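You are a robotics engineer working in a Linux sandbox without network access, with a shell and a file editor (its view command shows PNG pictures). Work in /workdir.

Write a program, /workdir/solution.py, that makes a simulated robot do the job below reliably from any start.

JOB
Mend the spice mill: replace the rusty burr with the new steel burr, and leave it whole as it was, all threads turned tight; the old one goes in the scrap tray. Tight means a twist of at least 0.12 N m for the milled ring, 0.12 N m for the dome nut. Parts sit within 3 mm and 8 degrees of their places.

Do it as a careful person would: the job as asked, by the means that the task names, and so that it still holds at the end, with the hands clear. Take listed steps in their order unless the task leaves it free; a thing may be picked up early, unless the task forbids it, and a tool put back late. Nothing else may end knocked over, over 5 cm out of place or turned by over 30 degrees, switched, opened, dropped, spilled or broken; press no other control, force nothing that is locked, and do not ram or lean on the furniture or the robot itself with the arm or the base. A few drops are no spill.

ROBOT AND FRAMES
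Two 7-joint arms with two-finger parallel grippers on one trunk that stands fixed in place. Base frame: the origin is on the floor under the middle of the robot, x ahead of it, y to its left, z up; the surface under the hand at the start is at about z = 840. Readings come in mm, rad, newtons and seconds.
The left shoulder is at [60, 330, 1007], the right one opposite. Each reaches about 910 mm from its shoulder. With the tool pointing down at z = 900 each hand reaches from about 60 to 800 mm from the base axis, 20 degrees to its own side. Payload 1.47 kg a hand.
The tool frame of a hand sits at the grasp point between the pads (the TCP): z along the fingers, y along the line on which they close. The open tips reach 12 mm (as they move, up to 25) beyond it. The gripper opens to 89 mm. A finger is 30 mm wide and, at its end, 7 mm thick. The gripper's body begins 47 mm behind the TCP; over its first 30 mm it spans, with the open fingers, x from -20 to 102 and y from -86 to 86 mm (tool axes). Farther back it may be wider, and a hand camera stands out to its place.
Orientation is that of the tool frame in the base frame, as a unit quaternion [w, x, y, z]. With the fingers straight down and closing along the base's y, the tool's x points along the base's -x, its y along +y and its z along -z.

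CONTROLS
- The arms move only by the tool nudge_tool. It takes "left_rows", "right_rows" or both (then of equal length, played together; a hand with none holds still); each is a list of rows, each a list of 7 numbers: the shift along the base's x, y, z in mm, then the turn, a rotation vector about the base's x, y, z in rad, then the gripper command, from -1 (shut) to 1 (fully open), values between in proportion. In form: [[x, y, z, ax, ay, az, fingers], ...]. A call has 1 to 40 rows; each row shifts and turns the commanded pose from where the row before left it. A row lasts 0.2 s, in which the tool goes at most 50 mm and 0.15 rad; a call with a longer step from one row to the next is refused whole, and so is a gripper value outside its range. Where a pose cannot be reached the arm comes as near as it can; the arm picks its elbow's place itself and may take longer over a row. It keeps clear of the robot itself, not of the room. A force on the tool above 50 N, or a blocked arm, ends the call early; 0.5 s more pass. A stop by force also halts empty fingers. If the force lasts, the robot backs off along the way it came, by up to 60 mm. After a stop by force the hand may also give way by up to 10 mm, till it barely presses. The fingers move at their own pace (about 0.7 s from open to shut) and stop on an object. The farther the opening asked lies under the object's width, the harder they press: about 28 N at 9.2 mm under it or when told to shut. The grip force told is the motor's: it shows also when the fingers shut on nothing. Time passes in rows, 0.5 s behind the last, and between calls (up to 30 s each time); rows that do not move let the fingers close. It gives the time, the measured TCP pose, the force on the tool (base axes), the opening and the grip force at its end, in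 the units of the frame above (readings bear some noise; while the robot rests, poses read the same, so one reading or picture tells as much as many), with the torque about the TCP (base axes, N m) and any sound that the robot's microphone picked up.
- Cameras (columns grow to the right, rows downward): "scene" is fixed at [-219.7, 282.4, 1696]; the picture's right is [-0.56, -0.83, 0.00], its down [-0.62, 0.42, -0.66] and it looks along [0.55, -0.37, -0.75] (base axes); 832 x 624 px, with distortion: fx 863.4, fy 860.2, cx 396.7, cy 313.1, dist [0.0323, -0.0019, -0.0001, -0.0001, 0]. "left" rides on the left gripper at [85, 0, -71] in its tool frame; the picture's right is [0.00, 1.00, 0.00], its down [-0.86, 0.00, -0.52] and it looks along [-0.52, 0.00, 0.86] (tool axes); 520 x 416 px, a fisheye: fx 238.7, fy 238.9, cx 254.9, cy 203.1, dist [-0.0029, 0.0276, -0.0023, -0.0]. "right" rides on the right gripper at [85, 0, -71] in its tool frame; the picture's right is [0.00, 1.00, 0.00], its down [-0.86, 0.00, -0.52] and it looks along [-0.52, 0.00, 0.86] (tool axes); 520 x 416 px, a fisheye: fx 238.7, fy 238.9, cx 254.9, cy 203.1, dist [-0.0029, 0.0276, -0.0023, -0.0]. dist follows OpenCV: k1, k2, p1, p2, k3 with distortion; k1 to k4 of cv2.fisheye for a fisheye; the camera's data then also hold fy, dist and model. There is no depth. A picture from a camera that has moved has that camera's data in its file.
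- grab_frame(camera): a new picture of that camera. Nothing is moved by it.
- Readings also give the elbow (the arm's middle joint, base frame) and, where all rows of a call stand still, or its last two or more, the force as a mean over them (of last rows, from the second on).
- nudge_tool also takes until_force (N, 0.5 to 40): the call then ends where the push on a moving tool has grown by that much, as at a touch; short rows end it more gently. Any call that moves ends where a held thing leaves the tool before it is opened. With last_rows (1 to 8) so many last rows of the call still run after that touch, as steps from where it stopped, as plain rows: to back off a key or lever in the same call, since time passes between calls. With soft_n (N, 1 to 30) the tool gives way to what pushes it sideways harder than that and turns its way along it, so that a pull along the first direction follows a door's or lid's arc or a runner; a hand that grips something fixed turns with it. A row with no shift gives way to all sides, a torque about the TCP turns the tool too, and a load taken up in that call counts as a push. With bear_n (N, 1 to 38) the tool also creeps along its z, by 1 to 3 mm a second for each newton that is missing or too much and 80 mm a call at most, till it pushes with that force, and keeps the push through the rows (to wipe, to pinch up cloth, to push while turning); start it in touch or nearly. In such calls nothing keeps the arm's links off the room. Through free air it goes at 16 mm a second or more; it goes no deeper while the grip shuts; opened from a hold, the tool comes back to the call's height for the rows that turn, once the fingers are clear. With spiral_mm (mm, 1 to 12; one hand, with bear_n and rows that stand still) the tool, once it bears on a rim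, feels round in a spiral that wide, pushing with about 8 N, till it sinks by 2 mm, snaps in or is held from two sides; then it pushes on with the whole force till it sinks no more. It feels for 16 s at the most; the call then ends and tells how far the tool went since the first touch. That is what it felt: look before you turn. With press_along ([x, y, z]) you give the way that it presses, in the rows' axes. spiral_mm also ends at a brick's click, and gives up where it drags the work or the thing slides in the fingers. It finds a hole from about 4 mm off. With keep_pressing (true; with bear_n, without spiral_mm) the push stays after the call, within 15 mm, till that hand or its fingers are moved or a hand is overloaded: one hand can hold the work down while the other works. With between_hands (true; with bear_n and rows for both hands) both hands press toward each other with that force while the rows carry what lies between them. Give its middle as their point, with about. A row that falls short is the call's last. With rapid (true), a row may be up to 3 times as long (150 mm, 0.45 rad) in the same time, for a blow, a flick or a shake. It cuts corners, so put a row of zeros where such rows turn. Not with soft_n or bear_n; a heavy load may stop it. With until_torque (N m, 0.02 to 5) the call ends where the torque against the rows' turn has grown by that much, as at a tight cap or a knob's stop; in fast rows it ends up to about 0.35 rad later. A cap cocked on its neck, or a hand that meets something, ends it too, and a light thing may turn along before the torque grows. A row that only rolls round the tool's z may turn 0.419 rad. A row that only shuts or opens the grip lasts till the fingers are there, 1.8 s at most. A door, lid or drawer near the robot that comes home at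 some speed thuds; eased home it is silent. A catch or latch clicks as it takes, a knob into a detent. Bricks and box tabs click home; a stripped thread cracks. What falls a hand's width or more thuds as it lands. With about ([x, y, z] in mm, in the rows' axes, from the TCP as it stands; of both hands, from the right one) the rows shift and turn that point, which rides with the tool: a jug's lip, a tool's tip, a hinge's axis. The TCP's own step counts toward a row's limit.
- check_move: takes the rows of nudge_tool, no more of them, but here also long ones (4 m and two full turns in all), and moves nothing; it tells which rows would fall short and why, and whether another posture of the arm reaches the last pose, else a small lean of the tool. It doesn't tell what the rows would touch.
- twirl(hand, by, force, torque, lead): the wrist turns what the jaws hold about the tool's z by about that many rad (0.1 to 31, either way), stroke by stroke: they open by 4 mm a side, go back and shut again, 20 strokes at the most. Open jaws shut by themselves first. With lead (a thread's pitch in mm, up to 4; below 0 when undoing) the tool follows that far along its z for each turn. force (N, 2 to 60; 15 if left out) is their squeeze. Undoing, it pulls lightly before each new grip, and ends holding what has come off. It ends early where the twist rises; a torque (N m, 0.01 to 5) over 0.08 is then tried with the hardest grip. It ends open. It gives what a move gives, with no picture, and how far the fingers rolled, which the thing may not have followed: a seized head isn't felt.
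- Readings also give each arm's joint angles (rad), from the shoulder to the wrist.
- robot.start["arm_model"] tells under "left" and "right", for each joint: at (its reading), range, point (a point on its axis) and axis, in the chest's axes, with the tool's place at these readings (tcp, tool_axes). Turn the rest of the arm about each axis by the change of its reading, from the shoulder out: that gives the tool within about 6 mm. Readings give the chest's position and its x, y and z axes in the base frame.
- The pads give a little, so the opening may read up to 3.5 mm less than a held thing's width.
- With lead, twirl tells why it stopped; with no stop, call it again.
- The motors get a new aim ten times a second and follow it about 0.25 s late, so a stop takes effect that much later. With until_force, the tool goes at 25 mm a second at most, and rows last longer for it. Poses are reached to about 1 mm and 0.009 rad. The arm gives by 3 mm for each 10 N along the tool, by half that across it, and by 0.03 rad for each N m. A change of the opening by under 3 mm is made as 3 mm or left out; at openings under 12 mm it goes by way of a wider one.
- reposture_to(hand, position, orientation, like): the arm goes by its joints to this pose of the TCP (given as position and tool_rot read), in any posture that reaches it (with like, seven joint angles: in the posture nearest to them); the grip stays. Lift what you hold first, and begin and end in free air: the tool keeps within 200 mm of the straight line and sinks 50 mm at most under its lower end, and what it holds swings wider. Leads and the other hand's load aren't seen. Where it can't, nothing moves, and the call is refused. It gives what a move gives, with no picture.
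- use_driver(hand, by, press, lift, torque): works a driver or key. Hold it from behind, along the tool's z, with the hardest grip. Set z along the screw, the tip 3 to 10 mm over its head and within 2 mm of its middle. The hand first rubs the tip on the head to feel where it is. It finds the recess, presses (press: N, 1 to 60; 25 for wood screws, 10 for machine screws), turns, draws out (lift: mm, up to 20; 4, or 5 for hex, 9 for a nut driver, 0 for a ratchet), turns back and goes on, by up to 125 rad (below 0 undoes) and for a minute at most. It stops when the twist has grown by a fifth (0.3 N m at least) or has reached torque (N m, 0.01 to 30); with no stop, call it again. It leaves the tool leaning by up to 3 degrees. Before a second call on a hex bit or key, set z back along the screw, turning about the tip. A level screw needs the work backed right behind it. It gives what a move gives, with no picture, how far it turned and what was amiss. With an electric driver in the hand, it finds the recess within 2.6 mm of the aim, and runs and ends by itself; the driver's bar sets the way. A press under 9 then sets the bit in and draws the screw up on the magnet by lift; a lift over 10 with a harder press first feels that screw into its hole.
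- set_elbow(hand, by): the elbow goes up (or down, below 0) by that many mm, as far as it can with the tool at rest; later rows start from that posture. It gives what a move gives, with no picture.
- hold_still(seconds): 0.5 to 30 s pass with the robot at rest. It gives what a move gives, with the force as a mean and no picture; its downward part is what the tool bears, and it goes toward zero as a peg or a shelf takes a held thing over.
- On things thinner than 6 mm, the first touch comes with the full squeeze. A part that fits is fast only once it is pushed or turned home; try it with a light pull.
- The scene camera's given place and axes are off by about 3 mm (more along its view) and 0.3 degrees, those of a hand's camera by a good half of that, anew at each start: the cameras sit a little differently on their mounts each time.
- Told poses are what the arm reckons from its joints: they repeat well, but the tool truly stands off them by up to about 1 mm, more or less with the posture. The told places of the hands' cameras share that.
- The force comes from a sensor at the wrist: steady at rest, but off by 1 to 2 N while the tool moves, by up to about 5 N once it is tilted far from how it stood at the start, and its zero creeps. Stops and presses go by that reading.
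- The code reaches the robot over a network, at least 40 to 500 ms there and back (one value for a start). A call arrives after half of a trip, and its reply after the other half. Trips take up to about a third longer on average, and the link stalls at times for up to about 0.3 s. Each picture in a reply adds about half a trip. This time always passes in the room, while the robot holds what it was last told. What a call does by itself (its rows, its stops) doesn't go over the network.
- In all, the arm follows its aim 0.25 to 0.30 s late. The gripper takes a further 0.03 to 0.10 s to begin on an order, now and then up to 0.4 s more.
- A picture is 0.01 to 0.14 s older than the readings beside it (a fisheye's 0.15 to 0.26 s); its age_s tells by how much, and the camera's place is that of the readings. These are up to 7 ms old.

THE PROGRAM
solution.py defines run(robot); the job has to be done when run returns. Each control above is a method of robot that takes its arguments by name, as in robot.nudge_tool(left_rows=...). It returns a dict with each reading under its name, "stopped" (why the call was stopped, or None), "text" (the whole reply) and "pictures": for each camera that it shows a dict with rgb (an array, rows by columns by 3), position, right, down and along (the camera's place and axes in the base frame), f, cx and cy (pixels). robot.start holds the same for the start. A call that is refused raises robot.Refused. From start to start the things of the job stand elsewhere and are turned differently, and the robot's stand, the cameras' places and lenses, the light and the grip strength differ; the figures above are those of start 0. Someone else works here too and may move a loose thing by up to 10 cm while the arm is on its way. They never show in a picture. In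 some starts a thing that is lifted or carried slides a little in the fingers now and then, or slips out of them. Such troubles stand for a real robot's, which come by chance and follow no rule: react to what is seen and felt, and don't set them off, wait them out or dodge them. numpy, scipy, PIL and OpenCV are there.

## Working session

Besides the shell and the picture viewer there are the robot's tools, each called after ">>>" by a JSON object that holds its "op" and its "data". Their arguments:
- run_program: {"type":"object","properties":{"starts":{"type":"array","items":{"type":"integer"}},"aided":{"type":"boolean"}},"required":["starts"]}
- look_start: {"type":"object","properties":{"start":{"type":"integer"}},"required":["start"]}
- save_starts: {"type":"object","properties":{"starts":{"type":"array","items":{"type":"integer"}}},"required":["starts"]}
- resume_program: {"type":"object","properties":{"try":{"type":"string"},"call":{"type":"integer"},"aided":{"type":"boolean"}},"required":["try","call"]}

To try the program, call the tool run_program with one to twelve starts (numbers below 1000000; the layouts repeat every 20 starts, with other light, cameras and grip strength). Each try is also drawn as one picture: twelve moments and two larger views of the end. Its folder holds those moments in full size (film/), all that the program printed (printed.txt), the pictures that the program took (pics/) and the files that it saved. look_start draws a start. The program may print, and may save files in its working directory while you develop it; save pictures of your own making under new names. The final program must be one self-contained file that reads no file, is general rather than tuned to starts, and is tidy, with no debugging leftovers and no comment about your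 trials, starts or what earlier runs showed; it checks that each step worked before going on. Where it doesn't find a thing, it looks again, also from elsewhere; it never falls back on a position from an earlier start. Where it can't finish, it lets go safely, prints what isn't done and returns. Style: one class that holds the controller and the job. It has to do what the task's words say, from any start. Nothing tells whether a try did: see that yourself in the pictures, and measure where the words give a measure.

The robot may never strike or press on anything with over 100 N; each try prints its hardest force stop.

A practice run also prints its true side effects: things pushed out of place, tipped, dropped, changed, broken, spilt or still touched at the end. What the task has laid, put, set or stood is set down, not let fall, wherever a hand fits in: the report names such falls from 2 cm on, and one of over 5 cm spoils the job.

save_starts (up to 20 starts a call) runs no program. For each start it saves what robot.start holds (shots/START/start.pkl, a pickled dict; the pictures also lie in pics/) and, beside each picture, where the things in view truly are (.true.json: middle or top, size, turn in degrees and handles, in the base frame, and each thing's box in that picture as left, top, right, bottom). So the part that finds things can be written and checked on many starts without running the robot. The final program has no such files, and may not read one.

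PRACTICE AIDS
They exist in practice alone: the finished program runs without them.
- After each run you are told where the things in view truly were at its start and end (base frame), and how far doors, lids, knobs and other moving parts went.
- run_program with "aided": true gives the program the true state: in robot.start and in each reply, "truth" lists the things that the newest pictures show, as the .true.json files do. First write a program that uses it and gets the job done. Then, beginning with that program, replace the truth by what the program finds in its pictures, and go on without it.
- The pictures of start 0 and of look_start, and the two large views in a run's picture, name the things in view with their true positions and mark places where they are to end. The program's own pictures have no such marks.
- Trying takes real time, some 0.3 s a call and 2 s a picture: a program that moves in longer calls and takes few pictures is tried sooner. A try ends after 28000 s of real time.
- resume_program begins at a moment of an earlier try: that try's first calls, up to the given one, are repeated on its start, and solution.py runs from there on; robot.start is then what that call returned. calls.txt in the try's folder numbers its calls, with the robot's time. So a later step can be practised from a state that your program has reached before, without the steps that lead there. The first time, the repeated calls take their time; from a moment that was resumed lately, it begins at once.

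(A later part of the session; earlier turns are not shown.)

>>> {"op": "run_program", "data": {"starts": [80,81,82,83,84,85,86,87,88,89]}}

```text
start 80: the program ran to its end; ended at 873 s after 454 calls; force stops 0; side effects: none; picture: runs/047_start80/film.png
truly, at the start (base frame, mm): new steel burr middle [228.0, 27.0, 854.0], turned -30.0 degrees; brass spacer middle [370.0, -30.0, 950.0], turned -90.0 degrees; mill hopper middle [370.0, -30.0, 943.0], turned -90.0 degrees; mill crank middle [370.0, -63.0, 1002.0], turned -90.0 degrees; milled ring middle [370.0, -30.0, 981.0], turned -90.0 degrees; dome nut middle [370.0, -30.0, 1007.0], turned -90.0 degrees; rusty burr middle [370.0, -30.0, 924.0], turned -90.0 degrees; scrap top [279.0, 125.0, 844.0], turned -9.0 degrees; spice mill base middle [370.0, -30.0, 923.0], turned -90.0 degrees; scrap tray middle [279.0, 125.0, 851.0], turned -9.0 degrees; spice mill leaflet middle [313.0, -304.0, 840.0], turned -91.0 degrees; walnut middle [602.0, 102.0, 857.0], turned -166.0 degrees; walnut middle [630.0, 153.0, 857.0], turned 86.0 degrees
truly, at the end (base frame, mm): new steel burr middle [370.0, -31.0, 924.0], turned -31.0 degrees; brass spacer middle [370.0, -30.0, 950.0], turned -90.0 degrees; mill hopper middle [370.0, -30.0, 943.0], turned -90.0 degrees; mill crank middle [371.0, -62.0, 1002.0], turned -89.0 degrees; milled ring middle [370.0, -30.0, 981.0], turned -178.0 degrees; dome nut middle [370.0, -30.0, 1007.0], turned 175.0 degrees; rusty burr middle [278.0, 124.0, 858.0], turned -102.0 degrees; scrap top [279.0, 125.0, 844.0], turned -9.0 degrees; spice mill base middle [370.0, -30.0, 923.0], turned -90.0 degrees; scrap tray middle [279.0, 125.0, 851.0], turned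 -9.0 degrees; walnut middle [602.0, 102.0, 857.0], turned -166.0 degrees; nut bowl middle [630.0, 120.0, 859.0], turned 90.0 degrees; walnut middle [630.0, 153.0, 857.0], turned 86.0 degrees; walnut middle [645.0, 111.0, 859.0], turned -31.0 degrees
Taking it again, as the rusty burr slipped out of the fingers.
The milled ring withstands a twist of 0.22 N m.
The dome nut withstands a twist of 0.20 N m.
The mill is whole again with the steel burr; the rusty burr is in the scrap tray.

start 81: the program ran to its end; ended at 986 s after 460 calls; force stops 0; side effects: none; picture: runs/047_start81/film.png
truly, at the start (base frame, mm): new steel burr middle [313.0, -75.0, 854.0], turned -176.0 degrees; brass spacer middle [370.0, -180.0, 950.0], turned -90.0 degrees; mill hopper middle [370.0, -180.0, 943.0], turned -90.0 degrees; mill crank middle [370.0, -213.0, 1002.0], turned -90.0 degrees; milled ring middle [370.0, -180.0, 981.0], turned -90.0 degrees; dome nut middle [370.0, -180.0, 1007.0], turned -90.0 degrees; rusty burr middle [370.0, -180.0, 924.0], turned -90.0 degrees; scrap top [326.0, 55.0, 844.0], turned 42.0 degrees; scrap tray middle [326.0, 55.0, 851.0], turned 42.0 degrees; spice mill base middle [370.0, -180.0, 923.0], turned -90.0 degrees; walnut middle [630.0, 3.0, 857.0], turned 86.0 degrees; walnut middle [602.0, -48.0, 857.0], turned -166.0 degrees; orange half middle [600.0, 235.0, 871.0], turned 90.0 degrees; nut bowl middle [630.0, -30.0, 859.0], turned 90.0 degrees; walnut middle [645.0, -39.0, 859.0], turned -31.0 degrees; fruit board middle [600.0, 280.0, 847.0], turned 94.0 degrees
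truly, at the end (base frame, mm): new steel burr middle [370.0, -181.0, 924.0], turned -172.0 degrees; brass spacer middle [370.0, -180.0, 950.0], turned -89.0 degrees; mill hopper middle [370.0, -180.0, 943.0], turned -90.0 degrees; mill crank middle [370.0, -213.0, 1002.0], turned -91.0 degrees; milled ring middle [370.0, -180.0, 981.0], turned 89.0 degrees; dome nut middle [370.0, -180.0, 1007.0], turned 76.0 degrees; rusty burr middle [325.0, 54.0, 858.0], turned -79.0 degrees; scrap top [326.0, 55.0, 844.0], turned 42.0 degrees; spice mill base middle [370.0, -180.0, 923.0], turned -90.0 degrees; scrap tray middle [326.0, 55.0, 851.0], turned 42.0 degrees; walnut middle [602.0, -48.0, 857.0], turned -166.0 degrees; nut bowl middle [630.0, -30.0, 859.0], turned 90.0 degrees; walnut middle [630.0, 3.0, 857.0], turned 86.0 degrees; spice mill leaflet middle [320.0, -470.0, 840.0], turned -89.0 degrees; walnut middle [645.0, -39.0, 859.0], turned -31.0 degrees
The milled ring withstands a twist of 0.24 N m.
The dome nut withstands a twist of 0.18 N m.
The mill is whole again with the steel burr; the rusty burr is in the scrap tray.

start 82: the program ran to its end; ended at 965 s after 497 calls; force stops 0; side effects: none; picture: runs/047_start82/film.png
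truly, at the start (base frame, mm): new steel burr middle [226.0, -33.0, 854.0], turned -95.0 degrees; brass spacer middle [370.0, -80.0, 950.0], turned -90.0 degrees; mill hopper middle [370.0, -80.0, 943.0], turned -90.0 degrees; mill crank middle [370.0, -112.0, 1002.0], turned -90.0 degrees; milled ring middle [370.0, -80.0, 981.0], turned -90.0 degrees; dome nut middle [370.0, -80.0, 1007.0], turned -90.0 degrees; rusty burr middle [370.0, -80.0, 924.0], turned -90.0 degrees; scrap top [278.0, 96.0, 844.0], turned 148.0 degrees; scrap tray middle [278.0, 96.0, 851.0], turned 148.0 degrees; spice mill base middle [370.0, -80.0, 923.0], turned -90.0 degrees; walnut middle [602.0, 52.0, 857.0], turned -166.0 degrees; walnut middle [630.0, 104.0, 857.0], turned 86.0 degrees; nut bowl middle [630.0, 70.0, 859.0], turned 90.0 degrees; spice mill leaflet middle [320.0, -375.0, 840.0], turned -90.0 degrees; walnut middle [645.0, 62.0, 859.0], turned -31.0 degrees
truly, at the end (base frame, mm): new steel burr middle [370.0, -80.0, 924.0], turned -97.0 degrees; brass spacer middle [370.0, -80.0, 950.0], turned -90.0 degrees; mill hopper middle [370.0, -80.0, 943.0], turned -90.0 degrees; mill crank middle [372.0, -112.0, 1002.0], turned -87.0 degrees; milled ring middle [370.0, -80.0, 981.0], turned 102.0 degrees; dome nut middle [370.0, -80.0, 1007.0], turned 147.0 degrees; rusty burr middle [278.0, 94.0, 858.0], turned -90.0 degrees; scrap top [278.0, 96.0, 844.0], turned 148.0 degrees; spice mill base middle [370.0, -80.0, 923.0], turned -90.0 degrees; scrap tray middle [278.0, 96.0, 851.0], turned 148.0 degrees; walnut middle [602.0, 52.0, 857.0], turned -166.0 degrees; nut bowl middle [630.0, 70.0, 859.0], turned 90.0 degrees; walnut middle [630.0, 104.0, 857.0],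 turned 86.0 degrees; walnut middle [645.0, 62.0, 859.0], turned -31.0 degrees; spice mill leaflet middle [320.0, -375.0, 840.0], turned -90.0 degrees
The milled ring withstands a twist of 0.25 N m.
The dome nut withstands a twist of 0.17 N m.
The mill is whole again with the steel burr; the rusty burr is in the scrap tray.

start 83: the program ran to its end; ended at 943 s after 497 calls; force stops 0; side effects: none; picture: runs/047_start83/film.png
truly, at the start (base frame, mm): new steel burr middle [338.0, 125.0, 854.0], turned -87.0 degrees; brass spacer middle [420.0, 20.0, 950.0], turned -90.0 degrees; mill hopper middle [420.0, 20.0, 943.0], turned -90.0 degrees; mill crank middle [420.0, -12.0, 1002.0], turned -90.0 degrees; milled ring middle [420.0, 20.0, 981.0], turned -90.0 degrees; dome nut middle [420.0, 20.0, 1007.0], turned -90.0 degrees; rusty burr middle [420.0, 20.0, 924.0], turned -90.0 degrees; scrap top [470.0, 190.0, 844.0], turned -90.0 degrees; spice mill base middle [420.0, 20.0, 923.0], turned -90.0 degrees; scrap tray middle [470.0, 190.0, 851.0], turned -90.0 degrees; spice mill leaflet middle [370.0, -275.0, 840.0], turned -90.0 degrees
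truly, at the end (base frame, mm): new steel burr middle [420.0, 20.0, 924.0], turned -86.0 degrees; brass spacer middle [420.0, 20.0, 950.0], turned -137.0 degrees; mill hopper middle [420.0, 20.0, 943.0], turned -90.0 degrees; mill crank middle [423.0, -12.0, 1002.0], turned -85.0 degrees; milled ring middle [420.0, 20.0, 981.0], turned 173.0 degrees; dome nut middle [420.0, 20.0, 1007.0], turned -172.0 degrees; rusty burr middle [470.0, 190.0, 858.0], turned -95.0 degrees; scrap top [470.0, 190.0, 844.0], turned -90.0 degrees; spice mill base middle [420.0, 20.0, 923.0], turned -90.0 degrees; scrap tray middle [470.0, 190.0, 851.0], turned -90.0 degrees; walnut middle [652.0, 152.0, 857.0], turned -166.0 degrees; nut bowl middle [680.0, 170.0, 859.0], turned 90.0 degrees; walnut middle [680.0, 204.0, 857.0], turned 86.0 degrees; walnut middle [695.0, 162.0, 859.0], turned -31.0 degrees
The milled ring withstands a twist of 0.27 N m.
The dome nut withstands a twist of 0.16 N m.
The mill is whole again with the steel burr; the rusty burr is in the scrap tray.

start 84: the program ran to its end; ended at 841 s after 469 calls; force stops 0; side effects: none; picture: runs/047_start84/film.png
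truly, at the start (base frame, mm): new steel burr middle [252.0, 54.0, 854.0], turned 156.0 degrees; brass spacer middle [370.0, -80.0, 950.0], turned -90.0 degrees; mill hopper middle [370.0, -80.0, 943.0], turned -90.0 degrees; mill crank middle [370.0, -112.0, 1002.0], turned -90.0 degrees; milled ring middle [370.0, -80.0, 981.0], turned -90.0 degrees; dome nut middle [370.0, -80.0, 1007.0], turned -90.0 degrees; rusty burr middle [370.0, -80.0, 924.0], turned -90.0 degrees; scrap top [391.0, 91.0, 844.0], turned -107.0 degrees; spice mill base middle [370.0, -80.0, 923.0], turned -90.0 degrees; scrap tray middle [391.0, 91.0, 851.0], turned -107.0 degrees; spice mill leaflet middle [320.0, -375.0, 840.0], turned -90.0 degrees; walnut middle [602.0, 52.0, 857.0], turned -166.0 degrees; walnut middle [630.0, 104.0, 857.0], turned 86.0 degrees; nut bowl middle [630.0, 70.0, 859.0], turned 90.0 degrees; walnut middle [645.0, 62.0, 859.0], turned -31.0 degrees; orange half middle [600.0, 335.0, 871.0], turned 90.0 degrees
truly, at the end (base frame, mm): new steel burr middle [370.0, -80.0, 924.0], turned 156.0 degrees; brass spacer middle [370.0, -80.0, 950.0], turned -90.0 degrees; mill hopper middle [370.0, -80.0, 943.0], turned -90.0 degrees; mill crank middle [369.0, -112.0, 1002.0], turned -92.0 degrees; milled ring middle [370.0, -80.0, 981.0], turned 152.0 degrees; dome nut middle [370.0, -80.0, 1007.0], turned 151.0 degrees; rusty burr middle [392.0, 91.0, 858.0], turned -90.0 degrees; scrap top [391.0, 91.0, 844.0], turned -107.0 degrees; spice mill base middle [370.0, -80.0, 923.0], turned -90.0 degrees; scrap tray middle [391.0, 91.0, 851.0], turned -107.0 degrees; walnut middle [602.0, 52.0, 857.0], turned -166.0 degrees; nut bowl middle [630.0, 70.0,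 859.0], turned 90.0 degrees; walnut middle [630.0, 104.0, 857.0], turned 86.0 degrees; walnut middle [645.0, 62.0, 859.0], turned -31.0 degrees; spice mill leaflet middle [320.0, -375.0, 840.0], turned -90.0 degrees
The milled ring withstands a twist of 0.27 N m.
The dome nut withstands a twist of 0.18 N m.
The mill is whole again with the steel burr; the rusty burr is in the scrap tray.

start 85: the program ran to its end; ended at 951 s after 463 calls; force stops 0; side effects: none; picture: runs/047_start85/film.png
truly, at the start (base frame, mm): new steel burr middle [303.0, 122.0, 854.0], turned -179.0 degrees; brass spacer middle [370.0, -80.0, 950.0], turned -90.0 degrees; mill hopper middle [370.0, -80.0, 943.0], turned -90.0 degrees; mill crank middle [370.0, -112.0, 1002.0], turned -90.0 degrees; milled ring middle [370.0, -80.0, 981.0], turned -90.0 degrees; dome nut middle [370.0, -80.0, 1007.0], turned -90.0 degrees; rusty burr middle [370.0, -80.0, 924.0], turned -90.0 degrees; scrap top [420.0, 90.0, 844.0], turned -90.0 degrees; spice mill base middle [370.0, -80.0, 923.0], turned -90.0 degrees; scrap tray middle [420.0, 90.0, 851.0], turned -90.0 degrees; spice mill leaflet middle [313.0, -372.0, 840.0], turned -89.0 degrees; walnut middle [602.0, 52.0, 857.0], turned -166.0 degrees; walnut middle [630.0, 104.0, 857.0], turned 86.0 degrees; nut bowl middle [630.0, 70.0, 859.0], turned 90.0 degrees; orange half middle [600.0, 335.0, 871.0], turned 90.0 degrees
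truly, at the end (base frame, mm): new steel burr middle [370.0, -80.0, 924.0], turned -178.0 degrees; brass spacer middle [370.0, -80.0, 950.0], turned -94.0 degrees; mill hopper middle [370.0, -79.0, 943.0], turned -90.0 degrees; mill crank middle [372.0, -112.0, 1002.0], turned -87.0 degrees; milled ring middle [370.0, -80.0, 981.0], turned 151.0 degrees; dome nut middle [370.0, -80.0, 1007.0], turned 150.0 degrees; rusty burr middle [419.0, 90.0, 858.0], turned -90.0 degrees; scrap top [420.0, 90.0, 844.0], turned -90.0 degrees; spice mill base middle [370.0, -80.0, 923.0], turned -90.0 degrees; scrap tray middle [420.0, 90.0, 851.0], turned -90.0 degrees; walnut middle [602.0, 52.0, 857.0], turned -166.0 degrees; nut bowl middle [630.0, 70.0, 859.0], turned 90.0 degrees; walnut middle [630.0, 104.0, 857.0], turned 86.0 degrees; walnut middle [645.0, 62.0, 859.0], turned -31.0 degrees; spice mill leaflet middle [313.0, -372.0, 840.0], turned -89.0 degrees
The milled ring withstands a twist of 0.29 N m.
The dome nut withstands a twist of 0.19 N m.
The mill is whole again with the steel burr; the rusty burr is in the scrap tray.

start 86: the program ran to its end; ended at 879 s after 456 calls; force stops 0; side effects: none; picture: runs/047_start86/film.png
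truly, at the start (base frame, mm): new steel burr middle [240.0, 48.0, 854.0], turned -150.0 degrees; brass spacer middle [370.0, -30.0, 950.0], turned -90.0 degrees; mill hopper middle [370.0, -30.0, 943.0], turned -90.0 degrees; mill crank middle [370.0, -63.0, 1002.0], turned -90.0 degrees; milled ring middle [370.0, -30.0, 981.0], turned -90.0 degrees; dome nut middle [370.0, -30.0, 1007.0], turned -90.0 degrees; rusty burr middle [370.0, -30.0, 924.0], turned -90.0 degrees; scrap top [346.0, 125.0, 844.0], turned 87.0 degrees; scrap tray middle [346.0, 125.0, 851.0], turned 87.0 degrees; spice mill base middle [370.0, -30.0, 923.0], turned -90.0 degrees; walnut middle [602.0, 102.0, 857.0], turned -166.0 degrees; walnut middle [630.0, 153.0, 857.0], turned 86.0 degrees; spice mill leaflet middle [320.0, -325.0, 840.0], turned -90.0 degrees; nut bowl middle [630.0, 120.0, 859.0], turned 90.0 degrees
truly, at the end (base frame, mm): new steel burr middle [371.0, -30.0, 924.0], turned -149.0 degrees; brass spacer middle [370.0, -30.0, 950.0], turned -90.0 degrees; mill hopper middle [370.0, -30.0, 943.0], turned -90.0 degrees; mill crank middle [371.0, -62.0, 1002.0], turned -89.0 degrees; milled ring middle [370.0, -30.0, 981.0], turned 176.0 degrees; dome nut middle [370.0, -30.0, 1007.0], turned 169.0 degrees; rusty burr middle [346.0, 123.0, 858.0], turned -90.0 degrees; scrap top [346.0, 125.0, 844.0], turned 87.0 degrees; scrap tray middle [346.0, 125.0, 851.0], turned 87.0 degrees; spice mill base middle [370.0, -30.0, 923.0], turned -90.0 degrees; walnut middle [602.0, 102.0, 857.0], turned -166.0 degrees; nut bowl middle [630.0, 120.0, 859.0], turned 90.0 degrees; walnut middle [630.0, 153.0, 857.0], turned 86.0 degrees; walnut middle [645.0, 111.0, 859.0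], turned -31.0 degrees
The milled ring withstands a twist of 0.25 N m.
The dome nut withstands a twist of 0.19 N m.
The mill is whole again with the steel burr; the rusty burr is in the scrap tray.

start 87: the program ran to its end; ended at 885 s after 445 calls; force stops 0; side effects: none; picture: runs/047_start87/film.png
truly, at the start (base frame, mm): new steel burr middle [252.0, 162.0, 854.0], turned -138.0 degrees; brass spacer middle [370.0, -30.0, 950.0], turned -90.0 degrees; mill hopper middle [370.0, -30.0, 943.0], turned -90.0 degrees; mill crank middle [370.0, -62.0, 1002.0], turned -90.0 degrees; milled ring middle [370.0, -30.0, 981.0], turned -90.0 degrees; dome nut middle [370.0, -30.0, 1007.0], turned -90.0 degrees; rusty burr middle [370.0, -30.0, 924.0], turned -90.0 degrees; scrap top [368.0, 115.0, 844.0], turned 153.0 degrees; spice mill base middle [370.0, -30.0, 923.0], turned -90.0 degrees; scrap tray middle [368.0, 115.0, 851.0], turned 153.0 degrees; spice mill leaflet middle [320.0, -325.0, 840.0], turned -90.0 degrees; walnut middle [602.0, 102.0, 857.0], turned -166.0 degrees; walnut middle [630.0, 154.0, 857.0], turned 86.0 degrees; nut bowl middle [630.0, 120.0, 859.0], turned 90.0 degrees
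truly, at the end (base frame, mm): new steel burr middle [370.0, -30.0, 924.0], turned -138.0 degrees; brass spacer middle [371.0, -29.0, 950.0], turned -85.0 degrees; mill hopper middle [371.0, -29.0, 943.0], turned -90.0 degrees; mill crank middle [372.0, -61.0, 1002.0], turned -87.0 degrees; milled ring middle [370.0, -29.0, 981.0], turned 175.0 degrees; dome nut middle [370.0, -29.0, 1007.0], turned 168.0 degrees; rusty burr middle [368.0, 115.0, 858.0], turned -89.0 degrees; scrap top [368.0, 115.0, 844.0], turned 153.0 degrees; scrap tray middle [368.0, 115.0, 851.0], turned 153.0 degrees; spice mill base middle [370.0, -29.0, 923.0], turned -90.0 degrees; walnut middle [602.0, 102.0, 857.0], turned -166.0 degrees; nut bowl middle [630.0, 120.0, 859.0], turned 90.0 degrees; walnut middle [630.0, 154.0, 857.0], turned 86.0 degrees; walnut middle [645.0, 112.0, 859.0], turned -31.0 degrees
The milled ring withstands a twist of 0.28 N m.
The dome nut withstands a twist of 0.20 N m.
The mill is whole again with the steel burr; the rusty burr is in the scrap tray.

start 88: the program ran to its end; ended at 1075 s after 488 calls; force stops 0; side effects: none; picture: runs/047_start88/film.png
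truly, at the start (base frame, mm): new steel burr middle [521.0, 126.0, 854.0], turned 156.0 degrees; brass spacer middle [470.0, 20.0, 950.0], turned -90.0 degrees; mill hopper middle [470.0, 20.0, 943.0], turned -90.0 degrees; mill crank middle [470.0, -12.0, 1002.0], turned -90.0 degrees; milled ring middle [470.0, 20.0, 981.0], turned -90.0 degrees; dome nut middle [470.0, 20.0, 1007.0], turned -90.0 degrees; rusty burr middle [470.0, 20.0, 924.0], turned -90.0 degrees; scrap top [442.0, 227.0, 844.0], turned 30.0 degrees; scrap tray middle [442.0, 227.0, 851.0], turned 30.0 degrees; spice mill base middle [470.0, 20.0, 923.0], turned -90.0 degrees; spice mill leaflet middle [415.0, -267.0, 840.0], turned -91.0 degrees; walnut middle [702.0, 152.0, 857.0], turned -166.0 degrees; walnut middle [730.0, 204.0, 857.0], turned 86.0 degrees; nut bowl middle [730.0, 170.0, 859.0], turned 90.0 degrees
truly, at the end (base frame, mm): new steel burr middle [470.0, 21.0, 924.0], turned 157.0 degrees; brass spacer middle [470.0, 21.0, 950.0], turned -175.0 degrees; mill hopper middle [470.0, 21.0, 943.0], turned -89.0 degrees; mill crank middle [471.0, -11.0, 1002.0], turned -88.0 degrees; milled ring middle [470.0, 21.0, 981.0], turned -83.0 degrees; dome nut middle [470.0, 21.0, 1007.0], turned -157.0 degrees; rusty burr middle [442.0, 227.0, 858.0], turned -89.0 degrees; scrap top [442.0, 227.0, 844.0], turned 30.0 degrees; spice mill base middle [470.0, 21.0, 923.0], turned -89.0 degrees; scrap tray middle [442.0, 227.0, 851.0], turned 30.0 degrees; walnut middle [702.0, 152.0, 857.0], turned -166.0 degrees; nut bowl middle [730.0, 170.0, 859.0], turned 90.0 degrees; walnut middle [730.0, 204.0, 857.0], turned 86.0 degrees; walnut middle [745.0, 162.0, 859.0], turned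 -31.0 degrees
The milled ring withstands a twist of 0.29 N m.
The dome nut withstands a twist of 0.18 N m.
The mill is whole again with the steel burr; the rusty burr is in the scrap tray.

start 89: the program ran to its end; ended at 949 s after 471 calls; force stops 0; side effects: none; picture: runs/047_start89/film.png
truly, at the start (base frame, mm): new steel burr middle [306.0, 70.0, 854.0], turned 19.0 degrees; brass spacer middle [420.0, -130.0, 950.0], turned -90.0 degrees; mill hopper middle [420.0, -130.0, 943.0], turned -90.0 degrees; mill crank middle [420.0, -162.0, 1002.0], turned -90.0 degrees; milled ring middle [420.0, -130.0, 981.0], turned -90.0 degrees; dome nut middle [420.0, -130.0, 1007.0], turned -90.0 degrees; rusty burr middle [420.0, -130.0, 924.0], turned -90.0 degrees; scrap top [470.0, 40.0, 844.0], turned -90.0 degrees; spice mill base middle [420.0, -130.0, 923.0], turned -90.0 degrees; spice mill leaflet middle [366.0, -410.0, 840.0], turned -90.0 degrees; scrap tray middle [470.0, 40.0, 851.0], turned -90.0 degrees
truly, at the end (base frame, mm): new steel burr middle [420.0, -130.0, 924.0], turned 19.0 degrees; brass spacer middle [420.0, -130.0, 950.0], turned -90.0 degrees; mill hopper middle [421.0, -130.0, 943.0], turned -90.0 degrees; mill crank middle [421.0, -162.0, 1002.0], turned -89.0 degrees; milled ring middle [420.0, -130.0, 981.0], turned 83.0 degrees; dome nut middle [420.0, -130.0, 1007.0], turned 92.0 degrees; rusty burr middle [469.0, 40.0, 858.0], turned -90.0 degrees; scrap top [470.0, 40.0, 844.0], turned -90.0 degrees; spice mill base middle [420.0, -130.0, 923.0], turned -90.0 degrees; scrap tray middle [470.0, 40.0, 851.0], turned -90.0 degrees; walnut middle [652.0, 2.0, 857.0], turned -166.0 degrees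; nut bowl middle [680.0, 20.0, 859.0], turned 90.0 degrees; walnut middle [680.0, 54.0, 857.0], turned 86.0 degrees; walnut middle [695.0, 12.0, 859.0], turned -31.0 degrees; spice mill leaflet middle [366.0, -410.0, 840.0], turned -90.0 degrees
Taking it again, as the dome nut slipped out of the fingers.
The milled ring withstands a twist of 0.23 N m.
The dome nut withstands a twist of 0.16 N m.
The mill is whole again with the steel burr; the rusty burr is in the scrap tray.
```

```bash
cd /workdir && cmp solution.py work/solution_046.py && echo same && python3 -m py_compile solution.py && echo compiles && wc -l solution.py && grep -nE "open\(|pickle|truth|imwrite|\.save\(|np\.load" solution.py; grep -nE "^class |^def " solution.py; ls runs | tail -22; ls runs/047_start83
```

```text
same
compiles
1072 solution.py
52:def lathe(*profile, x=0.0):
58:def slab(x0, x1, half_width, *heights):
94:class MillJob:
1071:def run(robot):
044_start69
045_start69
046_start90
046_start91
046_start92
046_start93
046_start94
046_start95
046_start96
046_start97
046_start98
046_start99
047_start80
047_start81
047_start82
047_start83
047_start84
047_start85
047_start86
047_start87
047_start88
047_start89
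calls.txt
film
film.png
pics
printed.txt
solution.py
```

View /workdir/runs/047_start83/film.png

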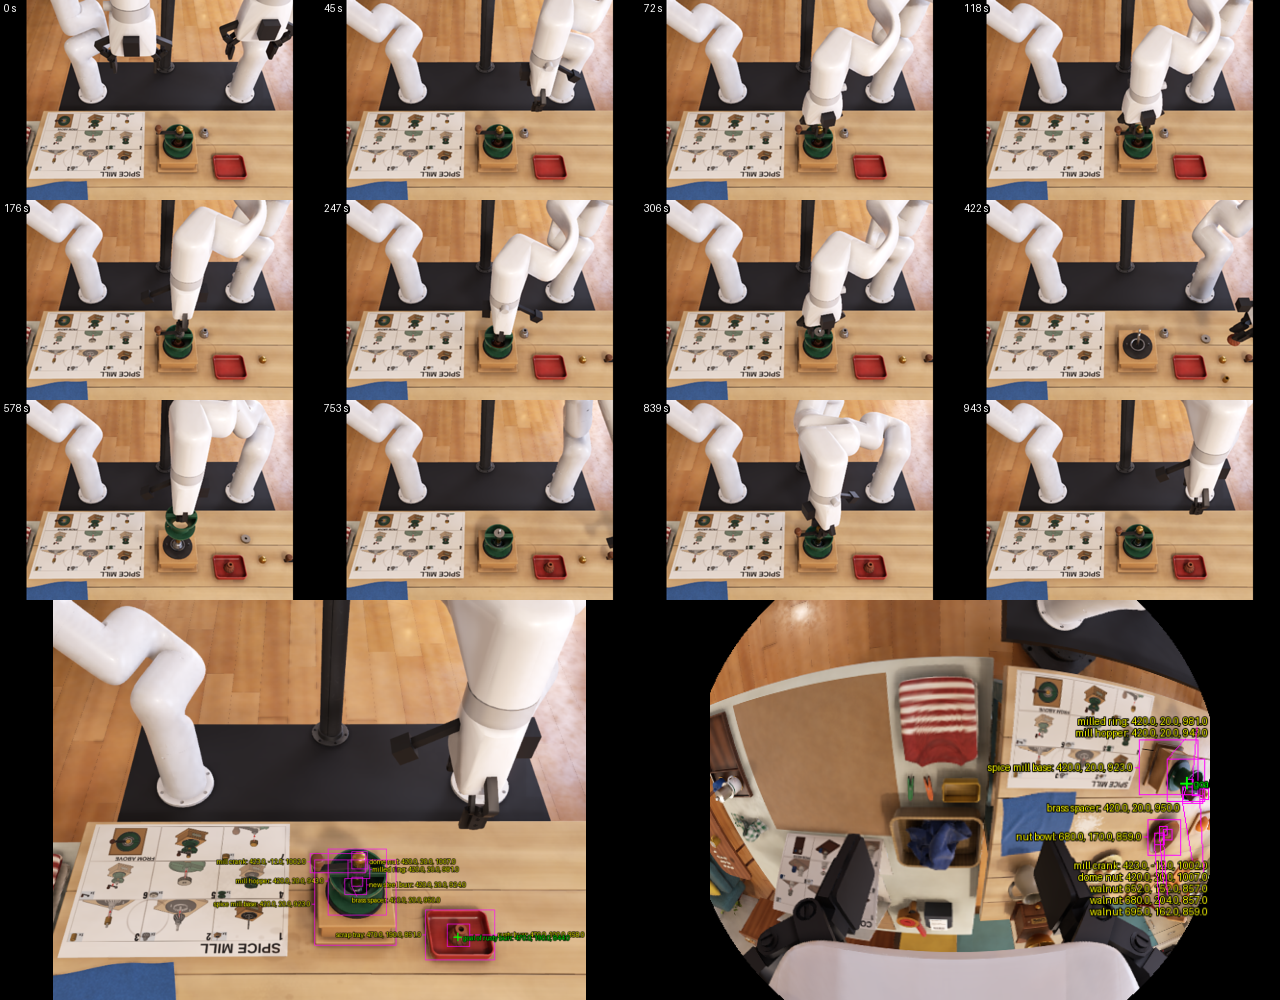

